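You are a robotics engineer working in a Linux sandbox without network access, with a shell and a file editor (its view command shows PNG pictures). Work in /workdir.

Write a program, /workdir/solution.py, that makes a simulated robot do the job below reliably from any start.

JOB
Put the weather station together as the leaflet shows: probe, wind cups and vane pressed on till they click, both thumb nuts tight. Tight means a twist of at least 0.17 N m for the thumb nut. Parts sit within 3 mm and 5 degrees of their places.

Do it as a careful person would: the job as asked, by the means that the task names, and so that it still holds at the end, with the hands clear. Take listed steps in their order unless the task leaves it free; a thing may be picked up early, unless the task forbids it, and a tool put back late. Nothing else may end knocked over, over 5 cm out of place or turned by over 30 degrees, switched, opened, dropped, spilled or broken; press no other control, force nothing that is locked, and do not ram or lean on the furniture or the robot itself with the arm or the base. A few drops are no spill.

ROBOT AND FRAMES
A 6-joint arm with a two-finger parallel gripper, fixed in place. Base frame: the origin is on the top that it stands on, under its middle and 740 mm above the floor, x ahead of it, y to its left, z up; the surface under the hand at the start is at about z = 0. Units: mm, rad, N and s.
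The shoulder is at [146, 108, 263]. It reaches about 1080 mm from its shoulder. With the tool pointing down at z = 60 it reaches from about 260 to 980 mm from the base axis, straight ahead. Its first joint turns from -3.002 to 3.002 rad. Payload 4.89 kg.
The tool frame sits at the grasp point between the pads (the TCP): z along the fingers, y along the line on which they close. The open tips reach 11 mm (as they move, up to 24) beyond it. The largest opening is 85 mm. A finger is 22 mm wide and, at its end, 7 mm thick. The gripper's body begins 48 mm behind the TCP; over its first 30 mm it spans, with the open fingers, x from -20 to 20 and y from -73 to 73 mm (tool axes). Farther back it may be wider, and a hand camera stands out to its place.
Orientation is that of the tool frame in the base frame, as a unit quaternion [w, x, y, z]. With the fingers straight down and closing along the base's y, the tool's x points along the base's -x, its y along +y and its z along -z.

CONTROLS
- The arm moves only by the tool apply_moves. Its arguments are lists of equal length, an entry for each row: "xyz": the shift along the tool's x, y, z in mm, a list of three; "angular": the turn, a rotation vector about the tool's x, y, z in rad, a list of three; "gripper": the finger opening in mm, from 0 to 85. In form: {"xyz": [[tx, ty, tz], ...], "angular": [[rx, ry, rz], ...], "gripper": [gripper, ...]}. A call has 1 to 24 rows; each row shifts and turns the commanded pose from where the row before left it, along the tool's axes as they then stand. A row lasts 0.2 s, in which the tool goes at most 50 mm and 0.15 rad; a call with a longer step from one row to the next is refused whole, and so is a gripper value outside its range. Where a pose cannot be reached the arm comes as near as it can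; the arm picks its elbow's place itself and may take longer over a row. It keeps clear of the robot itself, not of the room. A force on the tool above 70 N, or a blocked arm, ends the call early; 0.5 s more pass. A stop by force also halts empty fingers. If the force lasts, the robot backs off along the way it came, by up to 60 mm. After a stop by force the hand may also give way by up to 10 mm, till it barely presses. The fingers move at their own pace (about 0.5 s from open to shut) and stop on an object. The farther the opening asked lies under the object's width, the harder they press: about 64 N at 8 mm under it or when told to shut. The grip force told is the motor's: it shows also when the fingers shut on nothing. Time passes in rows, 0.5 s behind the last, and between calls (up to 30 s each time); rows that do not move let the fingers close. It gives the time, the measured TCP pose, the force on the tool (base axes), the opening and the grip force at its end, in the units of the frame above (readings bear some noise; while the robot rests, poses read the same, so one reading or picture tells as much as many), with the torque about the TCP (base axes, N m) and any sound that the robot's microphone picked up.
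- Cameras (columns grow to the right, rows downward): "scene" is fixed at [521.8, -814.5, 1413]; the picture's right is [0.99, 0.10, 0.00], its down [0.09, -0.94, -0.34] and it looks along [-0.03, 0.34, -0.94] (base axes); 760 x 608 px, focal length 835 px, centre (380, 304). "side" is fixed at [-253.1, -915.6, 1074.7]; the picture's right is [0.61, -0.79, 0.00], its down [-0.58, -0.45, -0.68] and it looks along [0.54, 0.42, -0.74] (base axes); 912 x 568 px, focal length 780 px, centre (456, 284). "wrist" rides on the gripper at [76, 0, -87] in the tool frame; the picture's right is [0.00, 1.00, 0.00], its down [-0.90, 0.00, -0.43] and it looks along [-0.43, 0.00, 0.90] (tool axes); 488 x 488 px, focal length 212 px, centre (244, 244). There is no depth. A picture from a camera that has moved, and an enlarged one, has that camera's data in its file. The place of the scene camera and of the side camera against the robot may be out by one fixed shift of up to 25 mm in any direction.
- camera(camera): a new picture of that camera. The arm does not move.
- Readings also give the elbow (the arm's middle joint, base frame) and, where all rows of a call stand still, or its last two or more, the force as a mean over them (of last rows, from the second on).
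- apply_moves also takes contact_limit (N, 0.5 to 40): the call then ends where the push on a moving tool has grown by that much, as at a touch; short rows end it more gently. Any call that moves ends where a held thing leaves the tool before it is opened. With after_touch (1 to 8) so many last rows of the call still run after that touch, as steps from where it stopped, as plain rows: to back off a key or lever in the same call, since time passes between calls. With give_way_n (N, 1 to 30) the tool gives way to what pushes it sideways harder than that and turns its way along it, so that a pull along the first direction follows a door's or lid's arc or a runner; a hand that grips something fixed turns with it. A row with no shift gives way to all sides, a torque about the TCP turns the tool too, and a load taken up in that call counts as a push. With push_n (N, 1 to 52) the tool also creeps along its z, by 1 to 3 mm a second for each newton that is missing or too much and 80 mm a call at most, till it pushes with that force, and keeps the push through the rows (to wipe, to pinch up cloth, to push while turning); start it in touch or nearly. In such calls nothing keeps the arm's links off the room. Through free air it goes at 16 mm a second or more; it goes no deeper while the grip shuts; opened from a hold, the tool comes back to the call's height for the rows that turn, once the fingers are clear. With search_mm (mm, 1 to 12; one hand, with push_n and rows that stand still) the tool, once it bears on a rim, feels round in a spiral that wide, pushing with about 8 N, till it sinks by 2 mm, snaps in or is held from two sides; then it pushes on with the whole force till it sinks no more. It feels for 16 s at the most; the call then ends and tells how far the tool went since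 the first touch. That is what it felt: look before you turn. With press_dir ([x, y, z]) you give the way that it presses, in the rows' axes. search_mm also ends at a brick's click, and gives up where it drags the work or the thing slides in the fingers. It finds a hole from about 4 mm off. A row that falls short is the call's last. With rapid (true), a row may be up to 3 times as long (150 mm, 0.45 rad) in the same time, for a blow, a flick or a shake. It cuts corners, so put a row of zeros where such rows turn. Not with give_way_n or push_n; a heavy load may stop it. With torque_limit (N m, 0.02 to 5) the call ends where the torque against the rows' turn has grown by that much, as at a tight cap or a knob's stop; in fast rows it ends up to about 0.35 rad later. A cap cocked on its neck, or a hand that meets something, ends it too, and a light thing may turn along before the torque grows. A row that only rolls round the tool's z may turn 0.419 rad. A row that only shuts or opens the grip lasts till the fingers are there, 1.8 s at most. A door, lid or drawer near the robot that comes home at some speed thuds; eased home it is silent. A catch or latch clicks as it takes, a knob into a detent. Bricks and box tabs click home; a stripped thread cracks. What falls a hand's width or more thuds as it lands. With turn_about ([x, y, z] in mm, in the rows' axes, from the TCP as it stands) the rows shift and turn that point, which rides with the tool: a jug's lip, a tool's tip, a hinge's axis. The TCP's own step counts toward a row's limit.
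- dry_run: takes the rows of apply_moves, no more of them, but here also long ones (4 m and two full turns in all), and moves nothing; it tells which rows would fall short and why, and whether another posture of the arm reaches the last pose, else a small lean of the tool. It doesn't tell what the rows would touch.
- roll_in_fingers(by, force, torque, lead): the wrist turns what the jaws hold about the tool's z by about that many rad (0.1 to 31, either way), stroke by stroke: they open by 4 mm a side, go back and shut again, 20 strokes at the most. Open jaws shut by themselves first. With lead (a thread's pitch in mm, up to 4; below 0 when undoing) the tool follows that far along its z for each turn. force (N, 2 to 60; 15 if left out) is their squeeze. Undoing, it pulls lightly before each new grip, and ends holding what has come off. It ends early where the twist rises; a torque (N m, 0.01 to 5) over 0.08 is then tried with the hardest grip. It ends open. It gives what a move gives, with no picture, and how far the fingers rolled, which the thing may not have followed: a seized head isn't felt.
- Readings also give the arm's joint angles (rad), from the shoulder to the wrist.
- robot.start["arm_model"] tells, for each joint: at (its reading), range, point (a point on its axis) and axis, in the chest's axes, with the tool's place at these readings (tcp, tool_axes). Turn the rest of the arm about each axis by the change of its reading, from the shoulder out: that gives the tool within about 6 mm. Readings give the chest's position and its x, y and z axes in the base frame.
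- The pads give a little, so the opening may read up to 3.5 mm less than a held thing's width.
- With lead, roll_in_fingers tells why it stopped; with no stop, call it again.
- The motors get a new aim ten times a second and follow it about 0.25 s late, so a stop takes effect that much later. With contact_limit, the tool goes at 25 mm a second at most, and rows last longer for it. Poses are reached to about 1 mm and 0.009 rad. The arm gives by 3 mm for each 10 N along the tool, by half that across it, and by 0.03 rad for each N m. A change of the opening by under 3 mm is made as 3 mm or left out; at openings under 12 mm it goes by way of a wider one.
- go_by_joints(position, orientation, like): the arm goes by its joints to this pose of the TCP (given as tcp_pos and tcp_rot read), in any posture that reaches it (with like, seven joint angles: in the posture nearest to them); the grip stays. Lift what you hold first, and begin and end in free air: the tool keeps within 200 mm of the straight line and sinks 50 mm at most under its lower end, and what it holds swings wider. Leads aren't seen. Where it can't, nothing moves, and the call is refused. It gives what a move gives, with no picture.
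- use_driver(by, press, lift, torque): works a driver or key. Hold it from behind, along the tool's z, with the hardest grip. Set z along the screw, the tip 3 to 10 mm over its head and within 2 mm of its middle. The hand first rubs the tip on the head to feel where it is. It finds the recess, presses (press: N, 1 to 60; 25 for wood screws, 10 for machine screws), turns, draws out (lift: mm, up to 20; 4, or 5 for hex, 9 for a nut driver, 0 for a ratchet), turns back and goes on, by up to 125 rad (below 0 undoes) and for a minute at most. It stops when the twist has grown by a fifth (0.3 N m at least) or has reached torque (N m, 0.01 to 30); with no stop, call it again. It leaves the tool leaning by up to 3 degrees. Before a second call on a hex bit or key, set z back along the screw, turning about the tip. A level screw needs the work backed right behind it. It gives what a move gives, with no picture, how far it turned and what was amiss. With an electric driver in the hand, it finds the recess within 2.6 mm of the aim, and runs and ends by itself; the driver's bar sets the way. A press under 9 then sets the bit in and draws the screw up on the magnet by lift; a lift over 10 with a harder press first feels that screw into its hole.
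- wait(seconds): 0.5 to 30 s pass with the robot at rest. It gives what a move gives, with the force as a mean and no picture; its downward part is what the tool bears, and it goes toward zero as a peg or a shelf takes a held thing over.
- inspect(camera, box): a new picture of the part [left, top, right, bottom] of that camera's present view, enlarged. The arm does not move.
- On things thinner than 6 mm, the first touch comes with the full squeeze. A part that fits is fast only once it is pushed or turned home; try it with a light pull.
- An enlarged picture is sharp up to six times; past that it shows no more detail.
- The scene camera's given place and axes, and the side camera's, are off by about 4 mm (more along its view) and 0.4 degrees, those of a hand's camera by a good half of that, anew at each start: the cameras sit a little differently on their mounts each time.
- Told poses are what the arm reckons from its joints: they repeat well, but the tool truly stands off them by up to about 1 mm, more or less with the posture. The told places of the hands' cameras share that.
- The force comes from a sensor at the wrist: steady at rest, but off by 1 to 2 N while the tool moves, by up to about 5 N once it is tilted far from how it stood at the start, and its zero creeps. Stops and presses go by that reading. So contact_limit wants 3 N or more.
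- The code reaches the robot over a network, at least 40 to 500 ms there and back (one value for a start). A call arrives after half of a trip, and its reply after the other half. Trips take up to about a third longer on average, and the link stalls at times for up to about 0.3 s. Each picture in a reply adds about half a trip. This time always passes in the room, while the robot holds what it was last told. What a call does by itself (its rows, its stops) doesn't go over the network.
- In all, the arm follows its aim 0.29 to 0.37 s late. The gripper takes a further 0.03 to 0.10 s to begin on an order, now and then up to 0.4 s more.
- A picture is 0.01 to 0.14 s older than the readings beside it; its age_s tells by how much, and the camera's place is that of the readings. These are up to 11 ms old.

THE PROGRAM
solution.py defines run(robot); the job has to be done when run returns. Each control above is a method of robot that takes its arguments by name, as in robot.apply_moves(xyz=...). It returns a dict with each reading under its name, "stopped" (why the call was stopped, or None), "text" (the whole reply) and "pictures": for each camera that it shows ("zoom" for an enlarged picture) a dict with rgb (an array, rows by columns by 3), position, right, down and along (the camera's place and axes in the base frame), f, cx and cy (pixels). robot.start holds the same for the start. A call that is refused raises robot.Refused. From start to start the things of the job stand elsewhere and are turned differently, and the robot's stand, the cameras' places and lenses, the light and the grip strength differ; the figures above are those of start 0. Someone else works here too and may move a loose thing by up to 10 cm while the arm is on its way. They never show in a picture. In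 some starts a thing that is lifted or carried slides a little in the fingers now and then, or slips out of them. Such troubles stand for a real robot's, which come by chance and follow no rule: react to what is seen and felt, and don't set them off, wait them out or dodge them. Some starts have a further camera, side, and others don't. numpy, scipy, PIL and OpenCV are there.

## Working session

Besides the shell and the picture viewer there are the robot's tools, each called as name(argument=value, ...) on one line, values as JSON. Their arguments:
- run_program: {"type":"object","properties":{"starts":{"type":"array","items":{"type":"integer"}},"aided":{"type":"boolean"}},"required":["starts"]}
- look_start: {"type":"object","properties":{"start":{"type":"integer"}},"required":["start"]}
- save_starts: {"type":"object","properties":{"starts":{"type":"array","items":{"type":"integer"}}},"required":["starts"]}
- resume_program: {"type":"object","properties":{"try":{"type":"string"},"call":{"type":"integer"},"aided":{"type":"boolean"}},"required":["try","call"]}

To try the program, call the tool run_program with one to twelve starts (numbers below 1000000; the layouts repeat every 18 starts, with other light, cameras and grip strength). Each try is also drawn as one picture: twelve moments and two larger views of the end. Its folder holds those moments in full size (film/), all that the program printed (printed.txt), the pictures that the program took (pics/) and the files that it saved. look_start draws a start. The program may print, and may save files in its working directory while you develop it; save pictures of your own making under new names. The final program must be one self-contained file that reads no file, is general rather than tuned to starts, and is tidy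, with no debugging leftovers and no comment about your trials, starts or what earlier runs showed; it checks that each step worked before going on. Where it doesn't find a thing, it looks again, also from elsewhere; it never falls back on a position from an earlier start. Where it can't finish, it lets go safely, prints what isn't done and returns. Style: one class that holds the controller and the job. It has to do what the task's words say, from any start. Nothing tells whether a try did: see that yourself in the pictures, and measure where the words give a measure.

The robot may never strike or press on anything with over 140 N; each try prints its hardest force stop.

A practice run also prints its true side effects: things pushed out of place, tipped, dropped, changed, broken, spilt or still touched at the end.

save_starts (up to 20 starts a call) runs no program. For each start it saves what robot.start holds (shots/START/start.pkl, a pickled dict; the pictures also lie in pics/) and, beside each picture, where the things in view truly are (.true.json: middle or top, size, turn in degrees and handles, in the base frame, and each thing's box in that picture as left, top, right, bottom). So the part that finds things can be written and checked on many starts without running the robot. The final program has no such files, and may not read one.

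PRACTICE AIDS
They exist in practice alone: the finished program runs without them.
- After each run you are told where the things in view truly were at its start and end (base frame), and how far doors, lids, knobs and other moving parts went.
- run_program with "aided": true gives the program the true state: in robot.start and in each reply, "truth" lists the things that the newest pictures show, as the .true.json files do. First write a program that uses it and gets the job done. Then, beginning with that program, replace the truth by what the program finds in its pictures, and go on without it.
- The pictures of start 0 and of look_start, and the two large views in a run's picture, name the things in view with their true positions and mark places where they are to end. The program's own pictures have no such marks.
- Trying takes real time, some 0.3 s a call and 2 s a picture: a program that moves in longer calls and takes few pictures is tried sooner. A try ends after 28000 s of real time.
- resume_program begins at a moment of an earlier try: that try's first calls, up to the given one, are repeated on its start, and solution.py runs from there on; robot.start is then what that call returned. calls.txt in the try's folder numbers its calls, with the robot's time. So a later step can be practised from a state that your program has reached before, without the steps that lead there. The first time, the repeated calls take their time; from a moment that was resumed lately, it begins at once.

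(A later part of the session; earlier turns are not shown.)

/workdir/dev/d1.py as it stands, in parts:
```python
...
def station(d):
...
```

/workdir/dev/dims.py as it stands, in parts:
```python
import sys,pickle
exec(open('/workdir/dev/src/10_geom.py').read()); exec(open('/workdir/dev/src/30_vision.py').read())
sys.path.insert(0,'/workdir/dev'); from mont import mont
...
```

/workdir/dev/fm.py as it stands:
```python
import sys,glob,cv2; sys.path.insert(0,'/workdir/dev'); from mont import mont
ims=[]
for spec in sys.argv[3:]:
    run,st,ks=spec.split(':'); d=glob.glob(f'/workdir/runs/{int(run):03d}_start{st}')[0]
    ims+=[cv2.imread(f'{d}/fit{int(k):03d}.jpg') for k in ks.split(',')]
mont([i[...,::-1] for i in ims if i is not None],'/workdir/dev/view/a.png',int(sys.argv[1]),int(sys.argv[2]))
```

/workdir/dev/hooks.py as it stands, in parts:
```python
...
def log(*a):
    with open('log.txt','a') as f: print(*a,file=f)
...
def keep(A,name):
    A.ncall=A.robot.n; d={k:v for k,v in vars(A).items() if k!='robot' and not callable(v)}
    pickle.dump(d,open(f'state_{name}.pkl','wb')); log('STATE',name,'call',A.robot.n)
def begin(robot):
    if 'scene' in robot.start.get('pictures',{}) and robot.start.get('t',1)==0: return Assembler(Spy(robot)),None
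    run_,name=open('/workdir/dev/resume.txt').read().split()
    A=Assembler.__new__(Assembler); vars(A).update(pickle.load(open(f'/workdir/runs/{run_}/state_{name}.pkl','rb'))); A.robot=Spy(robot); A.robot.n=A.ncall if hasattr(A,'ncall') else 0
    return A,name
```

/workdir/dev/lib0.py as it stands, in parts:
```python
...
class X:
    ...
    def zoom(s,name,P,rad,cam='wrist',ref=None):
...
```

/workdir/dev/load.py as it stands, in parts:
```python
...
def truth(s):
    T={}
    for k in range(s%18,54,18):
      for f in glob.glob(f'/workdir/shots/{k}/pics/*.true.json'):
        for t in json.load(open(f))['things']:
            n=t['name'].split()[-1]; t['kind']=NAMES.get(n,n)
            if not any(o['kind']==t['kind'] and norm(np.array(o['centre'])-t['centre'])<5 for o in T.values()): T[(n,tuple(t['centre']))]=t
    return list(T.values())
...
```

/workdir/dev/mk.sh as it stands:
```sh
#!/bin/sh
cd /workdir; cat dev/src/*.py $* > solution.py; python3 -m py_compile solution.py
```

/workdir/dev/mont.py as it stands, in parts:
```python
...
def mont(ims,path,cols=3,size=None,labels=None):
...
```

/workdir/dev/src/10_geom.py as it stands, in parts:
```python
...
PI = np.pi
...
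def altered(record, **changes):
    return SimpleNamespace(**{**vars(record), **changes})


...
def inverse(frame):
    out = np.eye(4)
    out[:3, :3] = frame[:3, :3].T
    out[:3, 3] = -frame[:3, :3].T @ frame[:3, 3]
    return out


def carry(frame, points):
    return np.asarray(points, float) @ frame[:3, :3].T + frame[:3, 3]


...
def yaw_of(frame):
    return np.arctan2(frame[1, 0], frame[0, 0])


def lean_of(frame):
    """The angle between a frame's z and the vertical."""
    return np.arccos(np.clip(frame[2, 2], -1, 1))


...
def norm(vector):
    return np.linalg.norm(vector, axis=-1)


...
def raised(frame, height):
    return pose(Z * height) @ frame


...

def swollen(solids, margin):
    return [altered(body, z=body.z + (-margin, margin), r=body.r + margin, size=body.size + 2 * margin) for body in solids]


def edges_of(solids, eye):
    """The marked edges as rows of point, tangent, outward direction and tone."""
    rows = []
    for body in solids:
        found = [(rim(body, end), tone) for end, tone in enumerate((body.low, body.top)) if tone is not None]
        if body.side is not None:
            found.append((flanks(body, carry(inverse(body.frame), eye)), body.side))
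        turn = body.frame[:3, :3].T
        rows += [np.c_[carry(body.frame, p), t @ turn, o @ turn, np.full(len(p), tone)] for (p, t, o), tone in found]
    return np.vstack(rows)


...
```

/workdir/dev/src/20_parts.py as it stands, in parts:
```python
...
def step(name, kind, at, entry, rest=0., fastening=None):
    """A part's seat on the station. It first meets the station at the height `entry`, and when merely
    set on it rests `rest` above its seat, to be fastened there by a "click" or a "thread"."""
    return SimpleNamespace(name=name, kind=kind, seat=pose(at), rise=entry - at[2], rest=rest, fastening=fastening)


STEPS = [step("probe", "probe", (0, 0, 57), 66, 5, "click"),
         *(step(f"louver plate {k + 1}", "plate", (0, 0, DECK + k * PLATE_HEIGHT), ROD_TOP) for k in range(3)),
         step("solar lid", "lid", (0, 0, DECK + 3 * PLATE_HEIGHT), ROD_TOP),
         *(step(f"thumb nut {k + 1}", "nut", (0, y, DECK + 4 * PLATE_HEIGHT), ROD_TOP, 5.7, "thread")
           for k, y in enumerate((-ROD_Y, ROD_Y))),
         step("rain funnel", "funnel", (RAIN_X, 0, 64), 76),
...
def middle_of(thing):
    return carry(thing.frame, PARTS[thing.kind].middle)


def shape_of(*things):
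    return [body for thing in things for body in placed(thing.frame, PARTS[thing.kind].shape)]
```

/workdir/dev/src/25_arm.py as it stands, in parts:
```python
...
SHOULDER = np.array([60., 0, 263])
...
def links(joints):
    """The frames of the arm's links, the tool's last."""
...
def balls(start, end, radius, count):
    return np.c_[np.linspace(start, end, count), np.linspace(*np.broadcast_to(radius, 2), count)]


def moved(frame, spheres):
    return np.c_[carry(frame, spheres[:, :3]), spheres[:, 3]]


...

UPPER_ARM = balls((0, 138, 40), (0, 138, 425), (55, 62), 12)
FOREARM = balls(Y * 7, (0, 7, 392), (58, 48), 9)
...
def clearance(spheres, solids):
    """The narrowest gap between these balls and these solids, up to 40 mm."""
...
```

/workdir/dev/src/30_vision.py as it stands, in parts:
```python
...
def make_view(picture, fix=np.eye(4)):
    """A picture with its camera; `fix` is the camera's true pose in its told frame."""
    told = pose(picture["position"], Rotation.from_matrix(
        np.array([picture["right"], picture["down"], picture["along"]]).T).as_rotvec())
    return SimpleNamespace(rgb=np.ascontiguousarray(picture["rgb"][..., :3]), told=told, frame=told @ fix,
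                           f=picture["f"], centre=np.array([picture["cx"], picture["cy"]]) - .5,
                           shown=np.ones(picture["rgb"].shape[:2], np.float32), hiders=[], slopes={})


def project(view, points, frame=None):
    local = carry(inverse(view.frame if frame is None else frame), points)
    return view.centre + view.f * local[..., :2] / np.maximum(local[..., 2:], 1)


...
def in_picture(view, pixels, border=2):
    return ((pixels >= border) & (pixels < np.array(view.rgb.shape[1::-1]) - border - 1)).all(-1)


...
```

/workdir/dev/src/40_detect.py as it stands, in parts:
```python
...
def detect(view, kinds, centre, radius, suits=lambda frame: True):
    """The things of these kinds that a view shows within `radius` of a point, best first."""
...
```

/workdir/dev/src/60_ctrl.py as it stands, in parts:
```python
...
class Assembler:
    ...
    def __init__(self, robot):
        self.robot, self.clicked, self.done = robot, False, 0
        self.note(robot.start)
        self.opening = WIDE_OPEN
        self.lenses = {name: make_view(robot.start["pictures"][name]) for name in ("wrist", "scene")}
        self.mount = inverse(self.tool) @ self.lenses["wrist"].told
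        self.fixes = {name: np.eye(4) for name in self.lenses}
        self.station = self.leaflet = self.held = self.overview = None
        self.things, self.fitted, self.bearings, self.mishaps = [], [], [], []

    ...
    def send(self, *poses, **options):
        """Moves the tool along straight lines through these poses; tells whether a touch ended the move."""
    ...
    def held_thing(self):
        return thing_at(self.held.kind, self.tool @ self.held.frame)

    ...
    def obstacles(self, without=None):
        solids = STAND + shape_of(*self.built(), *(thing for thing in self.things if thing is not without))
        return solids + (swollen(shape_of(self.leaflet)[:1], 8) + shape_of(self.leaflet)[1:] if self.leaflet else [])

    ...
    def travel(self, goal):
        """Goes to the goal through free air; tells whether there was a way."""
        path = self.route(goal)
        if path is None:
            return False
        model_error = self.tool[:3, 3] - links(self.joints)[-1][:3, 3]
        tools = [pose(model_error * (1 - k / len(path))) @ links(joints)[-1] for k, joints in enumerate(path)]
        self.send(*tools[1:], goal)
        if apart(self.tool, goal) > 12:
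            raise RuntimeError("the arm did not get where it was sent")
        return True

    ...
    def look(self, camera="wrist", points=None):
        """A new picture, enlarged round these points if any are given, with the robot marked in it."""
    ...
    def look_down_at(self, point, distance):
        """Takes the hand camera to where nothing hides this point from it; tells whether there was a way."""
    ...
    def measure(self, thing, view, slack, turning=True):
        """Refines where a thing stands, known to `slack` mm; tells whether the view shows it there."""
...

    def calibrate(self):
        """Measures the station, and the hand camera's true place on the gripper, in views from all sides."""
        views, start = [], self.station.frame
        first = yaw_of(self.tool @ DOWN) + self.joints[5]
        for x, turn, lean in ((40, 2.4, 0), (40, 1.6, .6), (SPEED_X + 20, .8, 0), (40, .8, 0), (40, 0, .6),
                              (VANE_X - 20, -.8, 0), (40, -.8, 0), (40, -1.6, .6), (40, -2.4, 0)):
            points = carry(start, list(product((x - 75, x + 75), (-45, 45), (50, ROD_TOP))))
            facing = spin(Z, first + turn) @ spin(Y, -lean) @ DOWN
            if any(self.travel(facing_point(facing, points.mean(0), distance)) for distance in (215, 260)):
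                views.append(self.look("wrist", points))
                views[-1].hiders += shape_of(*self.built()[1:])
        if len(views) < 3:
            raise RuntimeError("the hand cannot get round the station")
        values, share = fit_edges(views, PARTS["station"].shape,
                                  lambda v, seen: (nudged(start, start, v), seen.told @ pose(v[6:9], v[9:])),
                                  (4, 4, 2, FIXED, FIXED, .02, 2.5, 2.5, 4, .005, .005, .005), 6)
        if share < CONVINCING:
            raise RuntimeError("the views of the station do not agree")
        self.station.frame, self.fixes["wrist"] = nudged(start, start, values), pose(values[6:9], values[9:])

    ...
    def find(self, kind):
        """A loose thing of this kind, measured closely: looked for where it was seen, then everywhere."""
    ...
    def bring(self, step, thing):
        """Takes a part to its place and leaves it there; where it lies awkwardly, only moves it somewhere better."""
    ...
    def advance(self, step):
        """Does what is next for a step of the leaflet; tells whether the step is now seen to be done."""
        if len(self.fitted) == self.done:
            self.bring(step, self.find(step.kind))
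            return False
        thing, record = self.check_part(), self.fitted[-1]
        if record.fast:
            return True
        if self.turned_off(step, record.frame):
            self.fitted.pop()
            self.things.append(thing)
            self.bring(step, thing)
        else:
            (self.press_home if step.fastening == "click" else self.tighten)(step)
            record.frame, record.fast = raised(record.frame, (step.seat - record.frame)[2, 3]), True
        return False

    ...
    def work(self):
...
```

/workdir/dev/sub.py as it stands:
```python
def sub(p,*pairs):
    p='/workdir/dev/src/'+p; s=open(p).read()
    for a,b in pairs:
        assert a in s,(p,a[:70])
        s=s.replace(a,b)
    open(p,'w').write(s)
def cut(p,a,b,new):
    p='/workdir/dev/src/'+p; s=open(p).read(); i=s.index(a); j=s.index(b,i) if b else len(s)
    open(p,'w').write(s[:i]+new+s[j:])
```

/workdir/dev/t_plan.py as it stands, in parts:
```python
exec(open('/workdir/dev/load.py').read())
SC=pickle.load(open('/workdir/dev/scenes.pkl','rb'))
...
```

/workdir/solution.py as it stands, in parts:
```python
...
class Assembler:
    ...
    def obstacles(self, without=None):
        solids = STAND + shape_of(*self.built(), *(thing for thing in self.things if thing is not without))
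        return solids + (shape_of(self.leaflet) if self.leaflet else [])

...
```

View /workdir/dev/view/a.png

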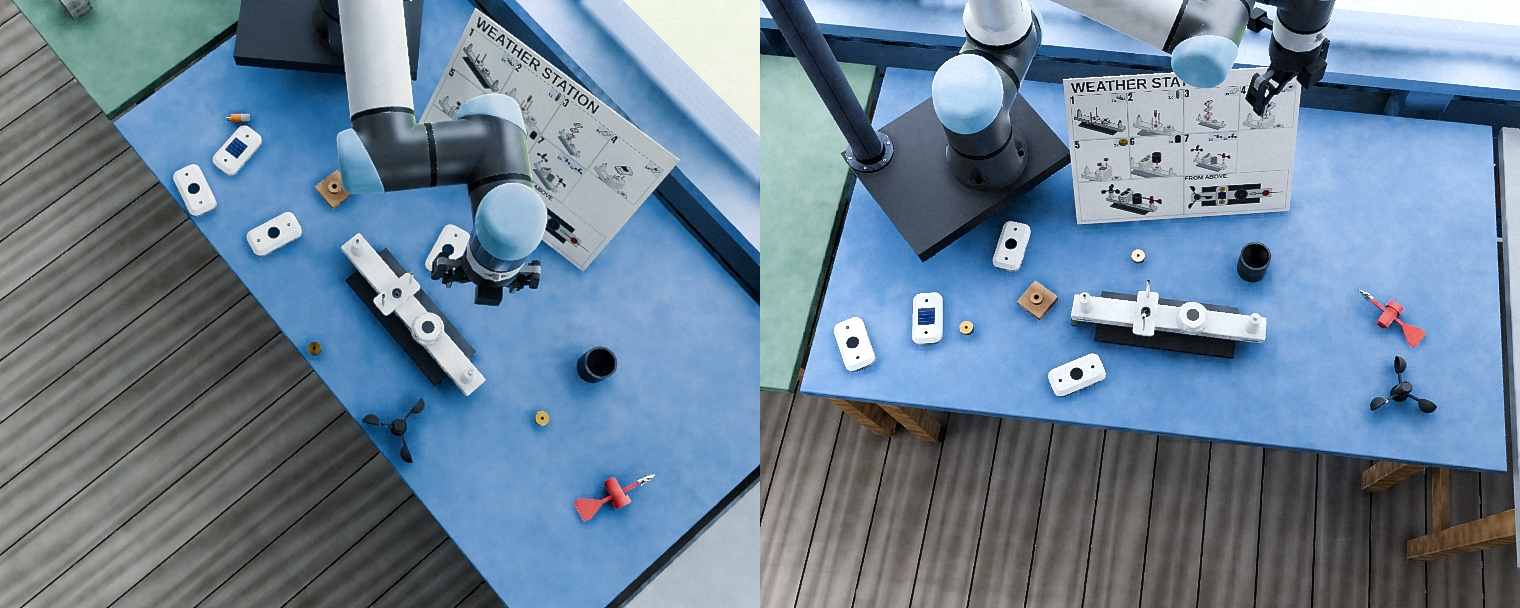

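```bash
cd /workdir && cat > /tmp/ed.py <<'E'
exec(open('/workdir/dev/sub.py').read())
F='60_ctrl.py'
sub(F,
('return solids + (swollen(shape_of(self.leaflet)[:1], 8) + shape_of(self.leaflet)[1:] if self.leaflet else [])',
 'return solids + (shape_of(self.leaflet) if self.leaflet else [])'),
('''        self.send(*tools[1:], goal)
''','''        if self.leaflet:
            housing = np.vstack([moved(links(joints)[0], SHOULDER_HOUSING) for joints in path])
            self.leaflet_measured &= clearance(housing, shape_of(self.leaflet)) > -6
        self.send(*tools[1:], goal)
'''),
('self.robot, self.clicked, self.done = robot, False, 0','self.robot, self.clicked, self.leaflet_measured, self.done = robot, False, False, 0'),
('''    def calibrate(self):''','''    def check_leaflet(self):
        """Measures the leaflet with the hand camera, since the arm passes closely over it and may shift it."""
        known = self.leaflet
        if known and not self.leaflet_measured and self.look_down_at(carry(known.frame, (0, -70, 190)), 400):
            view = self.look()
            found = detect(view, ["leaflet"], middle_of(known), 150, lambda frame: frame[:3, 0] @ known.frame[:3, 0] > .8)
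            self.leaflet = next((each for each in found + [known] if self.measure(each, altered(view), 12)), known)
        self.leaflet_measured = True

    def calibrate(self):'''),
('''            self.bring(step, self.find(step.kind))
''','''            self.check_leaflet()
            self.bring(step, self.find(step.kind))
'''))
sub('25_arm.py',('UPPER_ARM = balls','SHOULDER_HOUSING = balls(Y * 100, Y * 158, 60, 2)\nUPPER_ARM = balls'))
cut('10_geom.py','def swollen(','def edges_of(','')
E
python3 /tmp/ed.py; cat > dev/e6.py <<'E'


# full job with logging; FAST skips the run-down of the nuts
FAST=True
def _wrap(name):
    f=getattr(Assembler,name)
    def g(self,*a,**k):
        t0=time.time()
        if name=='fit': keep(self,f's{self.done}')
        log(f'>{name}',*[getattr(x,'name',getattr(x,'kind',x if isinstance(x,str) else '')) for x in a],f'#{self.robot.n}')
        try: r=f(self,*a,**k)
        except Exception as e:
            log(f'!{name}',repr(e)[:200],'tcp',self.tool[:3,3].round(),'F',self.force); raise
        if name=='check_part': log('  seen',(inverse(self.station.frame)@r.frame)[:3,3].round(1),np.degrees(yaw_of(self.fitted[-1].frame)).round(1),'fast',self.fitted[-1].fast)
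        if name=='find': log('  at',middle_of(r).round(),'r',norm((middle_of(r)-SHOULDER)[:2]).round())
        if name=='pick': log('  width',self.width,'lean',np.degrees(PI-lean_of(self.tool)).round())
        if name=='set_on': log('  height',(inverse(self.station.frame@a[1])@self.held_thing().frame)[:3,3].round(1))
        if name=='feel_top': log('  top',round(r,2))
        if name=='check_leaflet' and self.leaflet: log('  leaflet',self.leaflet.frame[:2,3].round(1),np.degrees(yaw_of(self.leaflet.frame)).round(1))
        if name=='prepare': log('  station',self.station.frame[:3,3].round(1),np.degrees(yaw_of(self.station.frame)).round(2),[(t.kind,middle_of(t)[:2].round().tolist(),round(float(t.score),2)) for t in self.things+[self.leaflet] if t])
        if name in('fit','prepare'): log(f'  real {time.time()-t0:.0f}')
        return r
    setattr(Assembler,name,g)
for _n in 'prepare fit find pick put_down set_on check_station press check_part press_home feel_top tighten recover survey drag calibrate check_leaflet'.split():
    if hasattr(Assembler,_n): _wrap(_n)
def run(robot):
    A,at=begin(robot)
    if FAST:
        for i,s in enumerate(STEPS):
            if s.kind=='nut': STEPS[i]=altered(s,fastening=None,seat=raised(s.seat,s.rest),rest=0,rise=s.rise-s.rest)
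    if at: A.prepare=lambda:None
    try: A.work()
    except Exception:
        import traceback; log(traceback.format_exc()[-900:]); print('CRASH')
E
cat > dev/sm.py <<'E'
# summary of logs: python3 dev/sm.py RUN
import sys,glob,re
for d in sorted(glob.glob(f'/workdir/runs/{int(sys.argv[1]):03d}_start*')):
    if len(sys.argv)>2 and d.split('start')[-1] not in sys.argv[2:]: continue
    print('==',d.split('/')[-1]); line=''
    for l in open(d+'/log.txt'):
        w=l.split()
        if not w: continue
        if w[0]=='>fit': print(line); line=w[-2][:6]+w[-1]+':'
        elif w[0][:3]=='fit' and len(w)>2: line+=' '+{'refit':'h','measure':''}.get(w[1],w[1][:3])+w[2].lstrip('0').replace('1.00','1')
        elif w[0] in('>put_down','>drag','>recover','>survey','>press_home','>tighten','>calibrate'): line+=' '+w[0][1:].upper()
        elif w[0]=='>set_on': line+=' |'
        elif w[0][0]=='!' and w[0] not in('!fit',):
            m='['+re.sub(r'RuntimeError\(.','',' '.join(w[1:]))[:70]+']'
            if not line.endswith(m): line+=' '+m
        elif w[0] in('height','top','seen','station','real') or (w[0]=='leaflet' and ' '.join(w)[:30] not in globals().setdefault('S',set())):
            if w[0]=='leaflet': S.add(' '.join(w)[:30])
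            line+=' '+re.sub(r'\[ ','[',' '.join(w)).split('[(')[0].replace(' fast True','').replace('height','H').replace('real ','t')
        elif w[0]=='width': line+=f' L{w[-1][:-2]}'
        elif 'heard' in l: line+=' '+re.search(r"'heard': '([^']*)",l).group(1).upper()
        elif w[0].startswith('Traceback') or 'Error' in w[0]: line+=' CRASH '+l.strip()[:100]
    print(line)
E
dev/mk.sh dev/hooks.py dev/e6.py
```

```text
(no output)
```

run_program(starts=[63,69,64])

```text
start 63: the program ran to its end; ended at 1530 s after 368 calls; force stops 0; side effects: none; picture: runs/024_start63/film.png
truly, at the start (base frame, mm): weather station base middle [511.0, 78.0, 66.0], turned 44.0 degrees; louver plate middle [196.0, -58.0, 8.0], turned 39.0 degrees; louver plate middle [483.0, -115.0, 8.0], turned -15.0 degrees; louver plate middle [178.0, -402.0, 8.0], turned 76.0 degrees; solar lid middle [220.0, -268.0, 9.0], turned 56.0 degrees; rain funnel middle [520.0, 279.0, 30.0], turned -23.0 degrees; temperature probe middle [391.0, -43.0, 8.0], turned -148.0 degrees; thumb nut middle [283.0, -222.0, 7.0], turned -144.0 degrees; thumb nut middle [367.0, 120.0, 7.0], turned -51.0 degrees; wind cup wheel middle [887.0, 329.0, 25.0], turned 22.0 degrees; wind vane middle [756.0, 412.0, 14.0], turned 12.0 degrees; weather station leaflet middle [276.0, 298.0, 133.0], turned 56.0 degrees
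truly, at the end (base frame, mm): weather station base middle [511.0, 78.0, 66.0], turned 44.0 degrees; louver plate middle [196.0, -58.0, 8.0], turned 39.0 degrees; louver plate middle [483.0, -115.0, 8.0], turned -15.0 degrees; louver plate middle [178.0, -402.0, 8.0], turned 76.0 degrees; solar lid middle [220.0, -268.0, 9.0], turned 56.0 degrees; rain funnel middle [520.0, 279.0, 30.0], turned -23.0 degrees; temperature probe middle [391.0, -43.0, 8.0], turned -148.0 degrees; thumb nut middle [283.0, -222.0, 7.0], turned -144.0 degrees; thumb nut middle [367.0, 120.0, 7.0], turned -51.0 degrees; wind cup wheel middle [887.0, 329.0, 25.0], turned 22.0 degrees; wind vane middle [756.0, 412.0, 14.0], turned 12.0 degrees
probe: no loose probe is to be seen
probe: no loose probe is to be seen
probe: no loose probe is to be seen
probe: no loose probe is to be seen
probe: no loose probe is to be seen
probe: no loose probe is to be seen
probe: no loose probe is to be seen
probe: no loose probe is to be seen
probe: no loose probe is to be seen
probe: no loose probe is to be seen
probe: no loose probe is to be seen
probe: no loose probe is to be seen
probe: no loose probe is to be seen
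probe: no loose probe is to be seen
probe: no loose probe is to be seen
probe: no loose probe is to be seen
Stopped: the probe could not be fitted. Not done: probe, louver plate 1, louver plate 2, louver plate 3, solar lid, thumb nut 1, thumb nut 2, rain funnel, wind cups, wind vane.

start 69: the program ran to its end; ended at 856 s after 456 calls; force stops 0; side effects: none; picture: runs/024_start69/film.png
truly, at the start (base frame, mm): weather station base middle [297.0, -462.0, 66.0], turned 90.0 degrees; louver plate middle [260.0, -844.0, 8.0], turned 82.0 degrees; louver plate middle [413.0, -599.0, 8.0], turned 12.0 degrees; louver plate middle [410.0, -772.0, 8.0], turned 41.0 degrees; solar lid middle [250.0, -927.0, 9.0], turned -91.0 degrees; rain funnel middle [155.0, -401.0, 30.0], turned -151.0 degrees; temperature probe middle [490.0, -591.0, 8.0], turned 9.0 degrees; thumb nut middle [163.0, -521.0, 7.0], turned -50.0 degrees; thumb nut middle [438.0, -446.0, 7.0], turned -12.0 degrees; wind cup wheel middle [449.0, -290.0, 25.0], turned -8.0 degrees; wind vane middle [363.0, -71.0, 14.0], turned 141.0 degrees; weather station leaflet middle [-9.0, -518.0, 133.0], turned 91.0 degrees; probe holder middle [260.0, -750.0, 12.0], turned 90.0 degrees
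truly, at the end (base frame, mm): weather station base middle [297.0, -462.0, 66.0], turned 90.0 degrees; louver plate middle [297.0, -504.0, 80.0], turned 90.0 degrees; louver plate middle [298.0, -504.0, 64.0], turned 90.0 degrees; louver plate middle [297.0, -504.0, 96.0], turned 90.0 degrees; solar lid middle [297.0, -505.0, 113.0], turned -90.0 degrees; rain funnel middle [297.0, -420.0, 94.0], turned -121.0 degrees; temperature probe middle [297.0, -504.0, 80.0], turned 85.0 degrees; thumb nut middle [329.0, -504.0, 133.0], turned -18.0 degrees; thumb nut middle [265.0, -504.0, 133.0], turned -3.0 degrees; wind cup wheel middle [309.0, -621.0, 120.0], turned -30.0 degrees; wind vane middle [296.0, -309.0, 120.0], turned 90.0 degrees; weather station leaflet middle [-9.0, -518.0, 133.0], turned 91.0 degrees
solar lid: the fingers did not meet the lid
solar lid: stopped in row 1: the held thing left the tool; the commanded pose is now the measured one
wind vane: the fingers met something on their way to the vane
The weather station is assembled.

start 64: the program ran to its end; ended at 941 s after 498 calls; force stops 0; side effects: none; picture: runs/024_start64/film.png
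truly, at the start (base frame, mm): weather station base middle [597.0, 160.0, 66.0], turned 45.0 degrees; louver plate middle [463.0, 218.0, 8.0], turned 67.0 degrees; louver plate middle [461.0, -112.0, 8.0], turned 35.0 degrees; louver plate middle [387.0, -275.0, 8.0], turned 123.0 degrees; solar lid middle [298.0, -205.0, 9.0], turned -123.0 degrees; rain funnel middle [659.0, 500.0, 30.0], turned -55.0 degrees; temperature probe middle [231.0, -211.0, 7.0], turned -171.0 degrees; thumb nut middle [673.0, -12.0, 7.0], turned 174.0 degrees; thumb nut middle [761.0, 411.0, 7.0], turned 23.0 degrees; wind cup wheel middle [790.0, 162.0, 25.0], turned 146.0 degrees; wind vane middle [879.0, 546.0, 14.0], turned -58.0 degrees; weather station leaflet middle [280.0, 358.0, 133.0], turned 55.0 degrees; probe holder middle [361.0, -7.0, 12.0], turned 45.0 degrees
truly, at the end (base frame, mm): weather station base middle [597.0, 160.0, 66.0], turned 45.0 degrees; louver plate middle [567.0, 130.0, 80.0], turned 45.0 degrees; louver plate middle [566.0, 130.0, 96.0], turned 45.0 degrees; louver plate middle [567.0, 131.0, 64.0], turned -135.0 degrees; solar lid middle [567.0, 129.0, 113.0], turned -135.0 degrees; rain funnel middle [627.0, 190.0, 94.0], turned -70.0 degrees; temperature probe middle [567.0, 130.0, 81.0], turned 10.0 degrees; thumb nut middle [589.0, 107.0, 133.0], turned -166.0 degrees; thumb nut middle [544.0, 152.0, 133.0], turned 2.0 degrees; wind cup wheel middle [476.0, 55.0, 120.0], turned 165.0 degrees; wind vane middle [879.0, 546.0, 14.0], turned -58.0 degrees
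wind vane: the fingers cannot get at the vane
wind vane: the fingers cannot get at the vane
wind vane: the fingers cannot get at the vane
wind vane: the fingers cannot get at the vane
wind vane: the fingers cannot get at the vane
wind vane: the fingers cannot get at the vane
wind vane: the fingers cannot get at the vane
wind vane: the fingers cannot get at the vane
wind vane: the fingers cannot get at the vane
wind vane: the fingers cannot get at the vane
wind vane: the fingers cannot get at the vane
wind vane: the fingers cannot get at the vane
wind vane: the fingers cannot get at the vane
wind vane: the fingers cannot get at the vane
wind vane: the fingers cannot get at the vane
wind vane: the fingers cannot get at the vane
Stopped: the wind vane could not be fitted. Not done: wind vane.
```

```bash
cd /workdir; python3 dev/sm.py 24 | cut -c1-420
```

```text
== 024_start63
 SURVEY fin.90 .74 CALIBRATE cal.78 reg.64 fin.90 station [480.7 48.8 0.6] 43.8  t53
probe#14: .85 leaflet [316. 295.9] 60.9 SURVEY [no loose probe is to be seen') tcp [767. 543. 180.] F [ 0.2 -0.6 -0.6]] RECOVER .77 SURVEY [no loose probe is to be seen') tcp [746. 537. 179.] F [-0.1 -0.4 -0.4]] RECOVER .79 SURVEY [no loose probe is to be seen') tcp [731. 523. 181.] F [-0.6 -0.3 -0.7]] RECOVER .82 SURVEY [no loose probe is to be seen') tcp [801. 483. 181.] F [ 0.3 -0.2 -0.8]] RECOVER .75 SURVEY [no l
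== 024_start64
 SURVEY fin.84 .62 CALIBRATE cal.76 reg.74 fin.84 station [5.675e+02 1.298e+02 1.000e-01] 45.19  t66
probe#24: .89 leaflet [282.5 355.2] 55.3 .87 .93 h.99 L21 PUT_DOWN .97 .89 h.51 h.63 h.42 h.30 h.39 h.42 h.33 h.57 h.57 h.60 h.30 h.59 h.42 h.22 h.64 h.37 h.21 h.22 h.55 L46 | .85 h.82 H [-0.3 0.1 4.5] SNAP .86 seen [0.2 0.1 57. ] -89.5 t140
1#89: .98 .99 h.97 L0 | .90 h.81 H [-0.8 -0.3 0.4] 1 seen [0.6 0.5 56. ] -179.9 t65
2#118: 1 .98 h.94 L0 | .82 h.81 H [0.1 -0.3 0. ] .96 seen [0.2 -0.4 72. ] -0.4 t54
3#143: .99 .98 h.91 L0 | .80 h.80 H [-0.5 0.4 0.1] .99 seen [-0.5 0.5 88. ] -0.2 t53
lid#167: .91 .94 h.93 L0 | .84 h.82 H [0.2 -0.4 -0.4] .97 seen [-0. -0.4 104. ] 0.0 t71
1#198: .65 .62 h.45 h.25 h.18 h.27 h.25 h.39 h.46 h.43 h.44 h.39 h.30 h.21 h.39 h.37 h.35 h.39 h.16 h.16 h.22 L6 | .87 h.43 h.14 h.21 h.28 h.27 h.31 h.36 h.38 h.40 h.45 h.33 h.28 h.37 h.52 h.36 h.27 h.10 h.12 h.19 H [0.4 -0. -0.6] .85 seen [-0.2 -31.9 125.7] -30.0 t66
2#228: .87 .93 h.99 L6 | .77 h.54 h.33 h.19 h.27 h.51 h.51 h.53 h.56 h.53 h.54 h.36 h.36 h.17 h.42 h.45 h.12 h.17 h.19 h.24 H [-0.2 -0.2 -1. ] .79 seen [-0.3 32.1 125.7] -60.0 t59
funnel#257: .97 .98 h.95 L6 | .80 h.95 H [-0. 0.3 -0.3] .97 seen [85.2 -0.4 64. ] -60.0 t59
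cups#286: .83 .80 h.76 L0 | .67 h.73 H [0.2 0.3 1.8] SNAP .82 seen [-1.102e+02 -1.000e-01 9.500e+01] -0.2 t104
vane#326: .66 DRAG [the fingers cannot get at the vane') tcp [820. 558. 177.] F [0. 1.2 0.] RECOVER .64 .61 DRAG [the fingers cannot get at the vane') tcp [810. 540. 170.] F [0.7 1.4 0] RECOVER .74 .62 DRAG [the fingers cannot get at the vane') tcp [804. 522. 166.] F [0.6 1.4 0] RECOVER .63 .75 DRAG [the fingers cannot get at the vane') tcp [863. 486. 172.] F [0.3 2.1 1] RECOVER .63 .74 DRAG [the fingers cannot get a
== 024_start69
 SURVEY fin.95 .67 CALIBRATE cal.76 reg.62 fin.96 station [2.960e+02 -5.037e+02 -3.000e-01] 90.3  t68
probe#24: .78 leaflet [-8.2 -518.2] 91.1 .92 .97 h.97 L53 | .69 h.99 H [0.5 -0.1 4.7] SNAP .72 seen [-0.4 -0.2 57. ] -90.0 t90
1#63: .97 .93 h.95 L6 | .84 h.67 H [0.2 0.3 1.6] 1 seen [0.3 -0.7 56. ] -0.0 t62
2#95: .92 .99 h.88 L0 | .87 h.82 H [0.1 0.4 -0.2] 1 seen [0.1 0.2 72. ] -0.0 t58
3#120: .97 .96 h.90 L6 | .76 h.71 H [0.3 -0.2 0. ] .91 seen [0.3 -0.4 88. ] 0.1 t69
lid#150: .98 DRAG [the fingers did not meet the lid') tcp [ 250. -929. 31.] F [-0.2 0.2 0] RECOVER .69 .96 .94 [stopped in row 1: the held thing left the tool; the commanded pose is ] RECOVER .68 .98 .94 h.91 L0 | .88 h.88 H [-0.3 -0.5 -0.4] .95 seen [-0.3 -0.7 104. ] -0.1 t147
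1#213: .55 .93 h.83 L6 | .81 h.44 h.42 h.21 h.23 h.30 h.35 h.32 h.38 h.46 h.38 h.34 h.37 h.31 h.50 h.42 h.24 h.27 h.16 h.14 H [0.1 -0.1 0.4] .69 seen [0. -31.9 125.7] -60.0 t72
2#247: SURVEY .68 .86 h.75 L6 | .75 h.49 h.33 h.21 h.21 h.33 h.32 h.33 h.50 h.47 h.46 h.42 h.33 h.34 h.38 h.48 h.30 h.06 h.17 h.18 H [0.1 -0.2 0.2] .71 seen [-0.2 32. 125.7] -90.0 t80
funnel#280: .95 1 h.96 L6 | .89 h.94 H [-0.3 -0.1 -0.2] .92 seen [84.5 -0.1 64. ] -60.0 t52
cups#305: .84 .83 h.87 L6 | .57 h.76 H [0.1 -0.4 1.6] .83 seen [-1.101e+02 -1.000e-01 9.660e+01] -0.2 fast False PRESS_HOME SNAP top -0.14 .86 seen [-110.3 -0. 95. ] -0.2 t207
vane#361: .79 .72 [the fingers met something on their way to the vane') tcp [417. -31. 51] RECOVER .64 .70 .75 h.77 L55 | .84 h.63 H [0.2 -1.3 1.1] .61 seen [195.1 -0.4 96.6] -118.7 fast False .64 h.49 h.28 h.52 h.52 h.31 h.56 h.56 h.54 h.50 h.51 h.55 h.55 h.32 h.49 h.51 h.23 h.47 h.23 h.15 L12 | .80 h.61 H [0.2 -0.3 0.8] .67 seen [195.3 -0. 96.6] 0.0 fast False PRESS_HOME SNAP top -0.03 .64 seen [195. -0.2 95. ] 0.0
```

View /workdir/runs/024_start63/film.png

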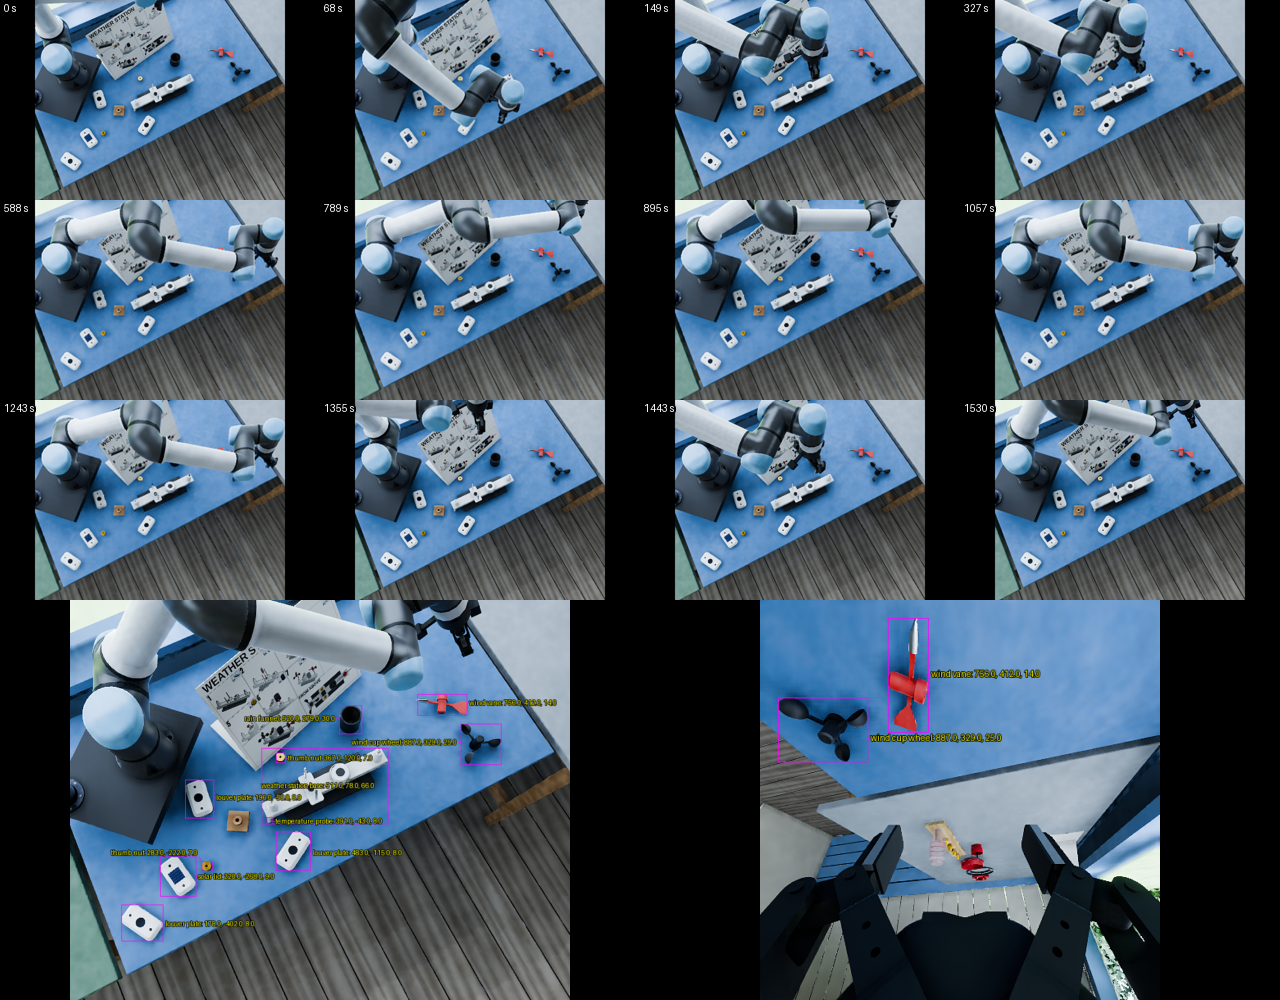

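```bash
cd /workdir && ls runs/024_start63/pics | head -30 | tr '\n' ' '; grep -n "refit\|>pick\|>set_on\|>fit" runs/024_start64/log.txt | awk '/nut 1/{f=1} f' | head -4; grep -n "refit\|>set_on\|>fit" runs/024_start64/log.txt | awk '/nut 1/{f=1} f' | grep -A1 set_on | head -6;  grep -B8 -A3 "met something" runs/024_start69/log.txt | cut -c1-220 | head -14; python3 - <<'E'
import sys,glob; sys.path.insert(0,'/workdir/dev'); from mont import mont
import cv2
fs=sorted(glob.glob('/workdir/runs/024_start63/pics/*zoom.png'))[:8]
mont([cv2.imread(f)[...,::-1] for f in fs],'/workdir/dev/view/a.png',4,400)
E
```

```text
000_scene.json 000_scene.png 000_side.json 000_side.png 000_wrist.json 000_wrist.png 002_scene.json 002_scene.png 005_scene.json 005_scene.png 008_wrist.json 008_wrist.png 011_zoom.json 011_zoom.png 014_zoom.json 014_zoom.png 016_zoom.json 016_zoom.png 019_zoom.json 019_zoom.png 022_wrist.json 022_wrist.png 023_scene.json 023_scene.png 027_scene.json 027_scene.png 030_wrist.json 030_wrist.png 032_wrist.json 032_wrist.png 149:>fit thumb nut 1 #198
155:>pick nut  #202
157:  fit62 refit 0.45 [-0.29  0.24  0.17] [0. 0. 0.] 
158:  fit63 refit 0.25 [1.1  0.2  1.01] [ 0.001 -0.186 -0.01 ] 
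177:>set_on thumb nut 1  #213
180:  fit82 refit 0.43 [ 0.02 -0.17  0.37] [0.   0.01 0.  ] 
--
216:>set_on thumb nut 2  #242
219:  fit106 refit 0.54 [-0.83  0.24  0.19] [ 0.001 -0.001  0.   ] 
--
>check_leaflet #361
  leaflet [  -8.2 -518.2] 91.1
>find vane #361
  fit105 measure 0.79 [-0.26  1.07  0.01] [-0.021 -0.032  0.011] 
  at [361. -70.  13.] r 309.0
>pick vane  #365
  fit106 measure 0.72 [-0.72 -0.61  0.06] [-0.008  0.047  0.003] 
  #372 t702.3 apply_moves {'contact_limit': 6} z[386.6, -52.1, 29.4] F[0.4, 0.6, 2.3] T[-0.18, 0.14, 0.09] w40.5 stop=stopped in row 1: TOUCH {}
!pick RuntimeError('the fingers met something on their way to the vane') tcp [417. -31.  51.] F [ 1.   1.5 -0.6]
>recover wind vane #373
  fit107 measure 0.64 [-0.53 -0.75 -0.  ] [ 0.     0.    -0.003] 
>check_leaflet #379
```

View /workdir/dev/view/a.png

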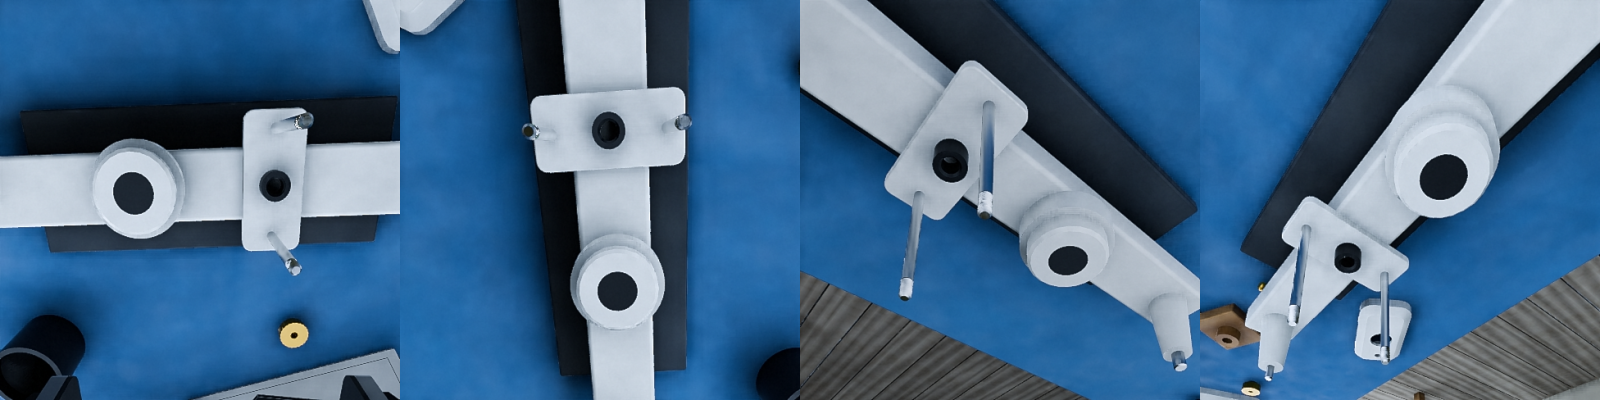

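```bash
cd /workdir && python3 - <<'E'
exec(open('/workdir/dev/load.py').read())
ims=[]
P=np.array([391,-43,8.])
def crop(png):
    j=json.load(open(png[:-4]+'.json')); rgb=cv2.imread(png)[...,::-1]
    if 'position' not in j: return None
    v=make_view(dict(j,rgb=rgb)) if 'f' in j else None
    p=project(v,P); r=int(60*v.f/norm(P-v.frame[:3,3]))
    if not in_picture(v,p[None],r)[0]: return None
    x,y=p.astype(int); im=cv2.resize(rgb[y-r:y+r,x-r:x+r],(300,300),interpolation=cv2.INTER_CUBIC)
    cv2.putText(im,png.split('/')[-1][:9],(2,12),0,.45,(255,255,0),1); return im
print(open('/workdir/runs/024_start63/pics/008_wrist.json').read()[:400])
for f in ['/workdir/shots/9/pics/000_side.png','/workdir/shots/27/pics/000_scene.png','/workdir/shots/45/pics/000_side.png']+sorted(glob.glob('/workdir/runs/024_start63/pics/0[0-4]*.png')):
    try:
        im=crop(f)
        if im is not None: ims.append(im)
    except Exception as e: print(f[-20:],repr(e)[:60])
ims=ims[:8]+[cv2.imread(f'/workdir/runs/024_start64/fit{k:03d}.jpg')[...,::-1] for k in (60,62,82,106)]
mont(ims,'/workdir/dev/view/a.png',4,380)
for t in truth(9):
    if t['kind']=='probe': print(t)
E
```

```text
{"position": [451.0, 90.5, 462.7], "right": [-0.0009, 1.0, -0.0037], "down": [0.9046, 0.0024, 0.4262], "along": [0.4262, -0.0029, -0.9046], "f": 211.6, "cx": 244.0, "cy": 244.0, "age_s": 0.046}
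{'name': 'temperature probe', 'centre': [391.0, -43.0, 8.0], 'size': [15.0, 15.0, 46.0], 'yaw': -148.0, 'tilt': 90, 'foot_top_z': [0.0, 15.0], 'box': [30, 169, 41, 177], 'kind': 'probe'}
```

View /workdir/dev/view/a.png

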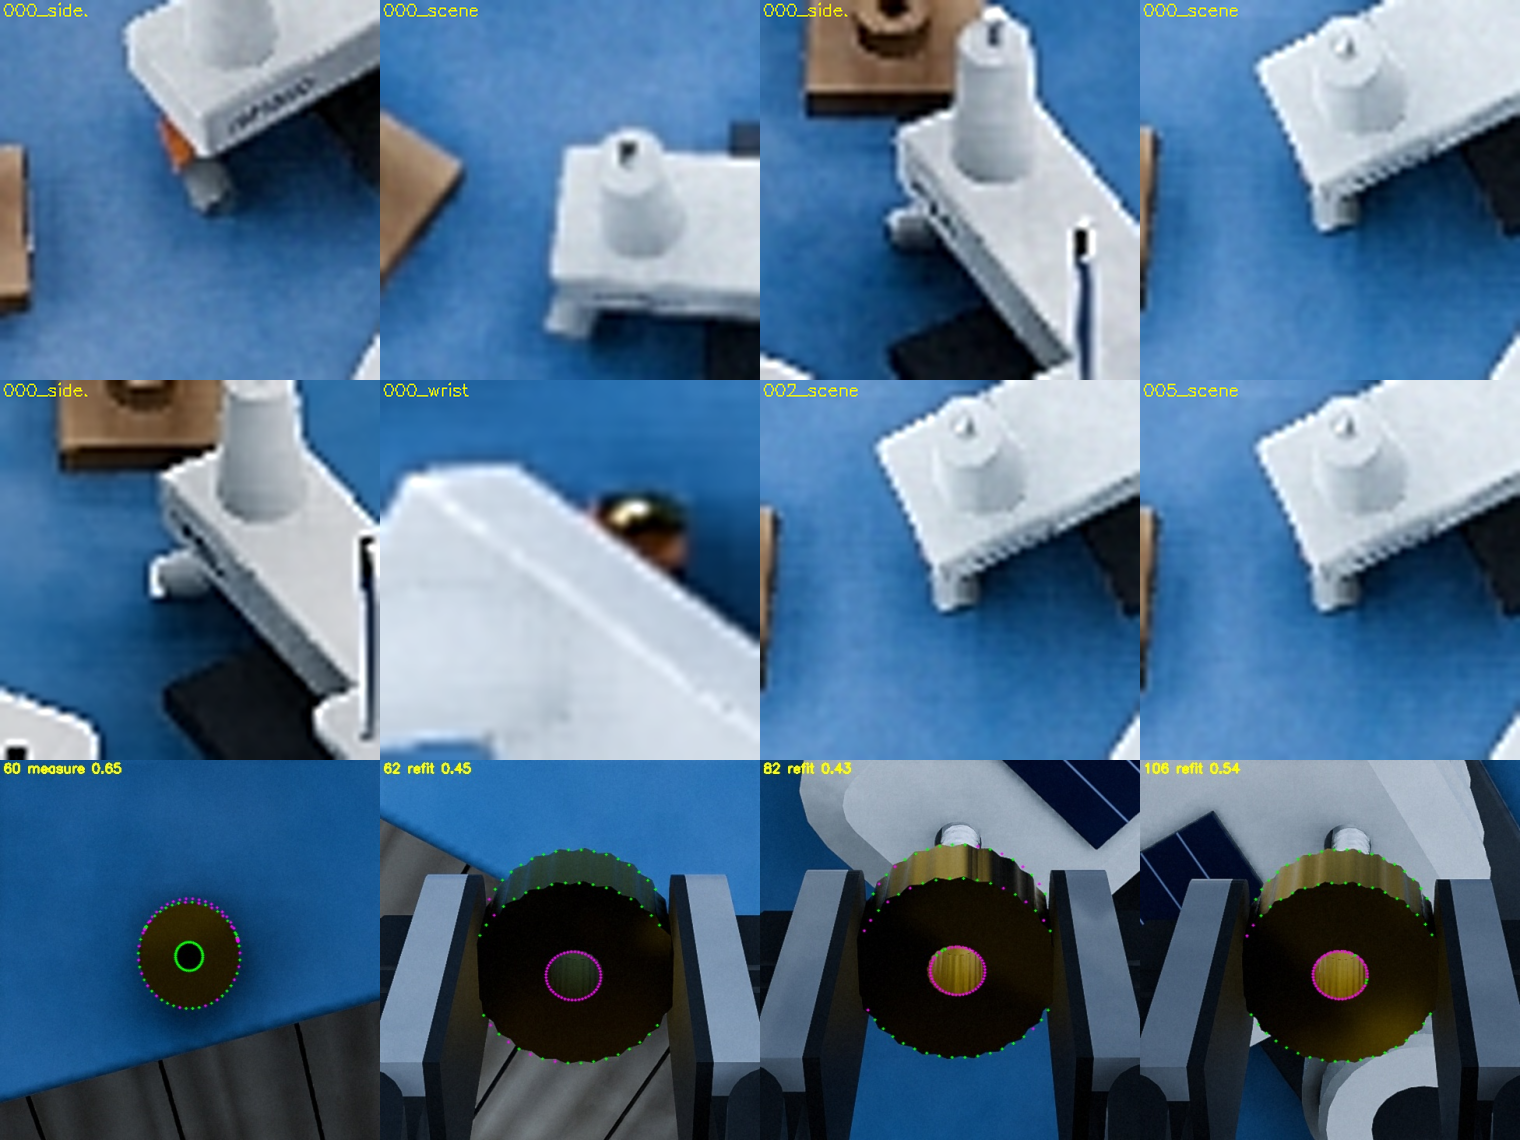

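```bash
cd /workdir && awk '/>fit solar/{f=1} /thumb nut 1/{f=0} f' runs/024_start69/log.txt | grep -v "leaflet" | cut -c1-170 | head -22; grep -n "refit" runs/024_start69/log.txt | tail -22 | head -3;  grep -n "refit" runs/024_start64/log.txt | head -3; python3 dev/fm.py 4 380 24:64:12,13,32,33 24:69:109,110,112,115
```

```text
>fit solar lid #150
>find lid #150
  fit33 measure 0.98 [ 1.17 -0.42  0.  ] [ 0.    -0.     0.012] 
  at [ 249. -927.    8.] r 946.0
>drag lid #154
!drag RuntimeError('the fingers did not meet the lid') tcp [ 250. -929.   31.] F [-0.2  0.2  0.7]
>recover solar lid #157
  fit34 measure 0.69 [ 0.02  0.78 -0.  ] [ 0.  0. -0.] 
>find lid #163
  fit35 measure 0.96 [-0.38 -0.88  0.  ] [ 0.    -0.     0.017] 
  at [ 213. -882.    8.] r 895.0
>pick lid  #167
  fit36 measure 0.94 [ 0.23 -0.05  0.  ] [-0.  0. -0.] 
  #177 t354.5 apply_moves {} z[213.8, -882.2, 68.6] F[0.3, -0.1, 0.1] T[0.02, 0.06, -0.03] w46.7 stop=stopped in row 1: the held thing left the tool {}
!pick RuntimeError('stopped in row 1: the held thing left the tool; the commanded pose is now the measured one') tcp [ 214. -882.   69.] F [ 0.3 -0.1  0.1]
>recover solar lid #177
  fit37 measure 0.68 [-0.03 -0.79 -0.  ] [0.    0.    0.001] 
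>find lid #183
  fit38 measure 0.98 [ 0.72 -0.31  0.  ] [-0.     0.     0.019] 
  at [ 216. -882.    8.] r 896.0
>pick lid  #187
  fit39 measure 0.94 [-0.23 -0.2   0.  ] [ 0. -0. -0.] 
290:  fit110 refit 0.77 [ 0.72  0.81 -0.13] [-0.001 -0.008 -0.013] 
295:  fit112 refit 0.63 [-2.   -1.22  0.89] [0.031 0.023 0.023] 
303:  fit115 refit 0.49 [-0.82 -0.39  0.73] [0.009 0.02  0.007] 
21:  fit11 refit 0.99 [0.39 0.54 0.14] [ 0.003 -0.001 -0.023] 
32:  fit14 refit 0.51 [ 0.56 -0.27 -0.11] [-0.    -0.026 -0.001] 
33:  fit15 refit 0.63 [ 7.91 -0.39 -2.33] [-0.001  0.282  0.005] 
```

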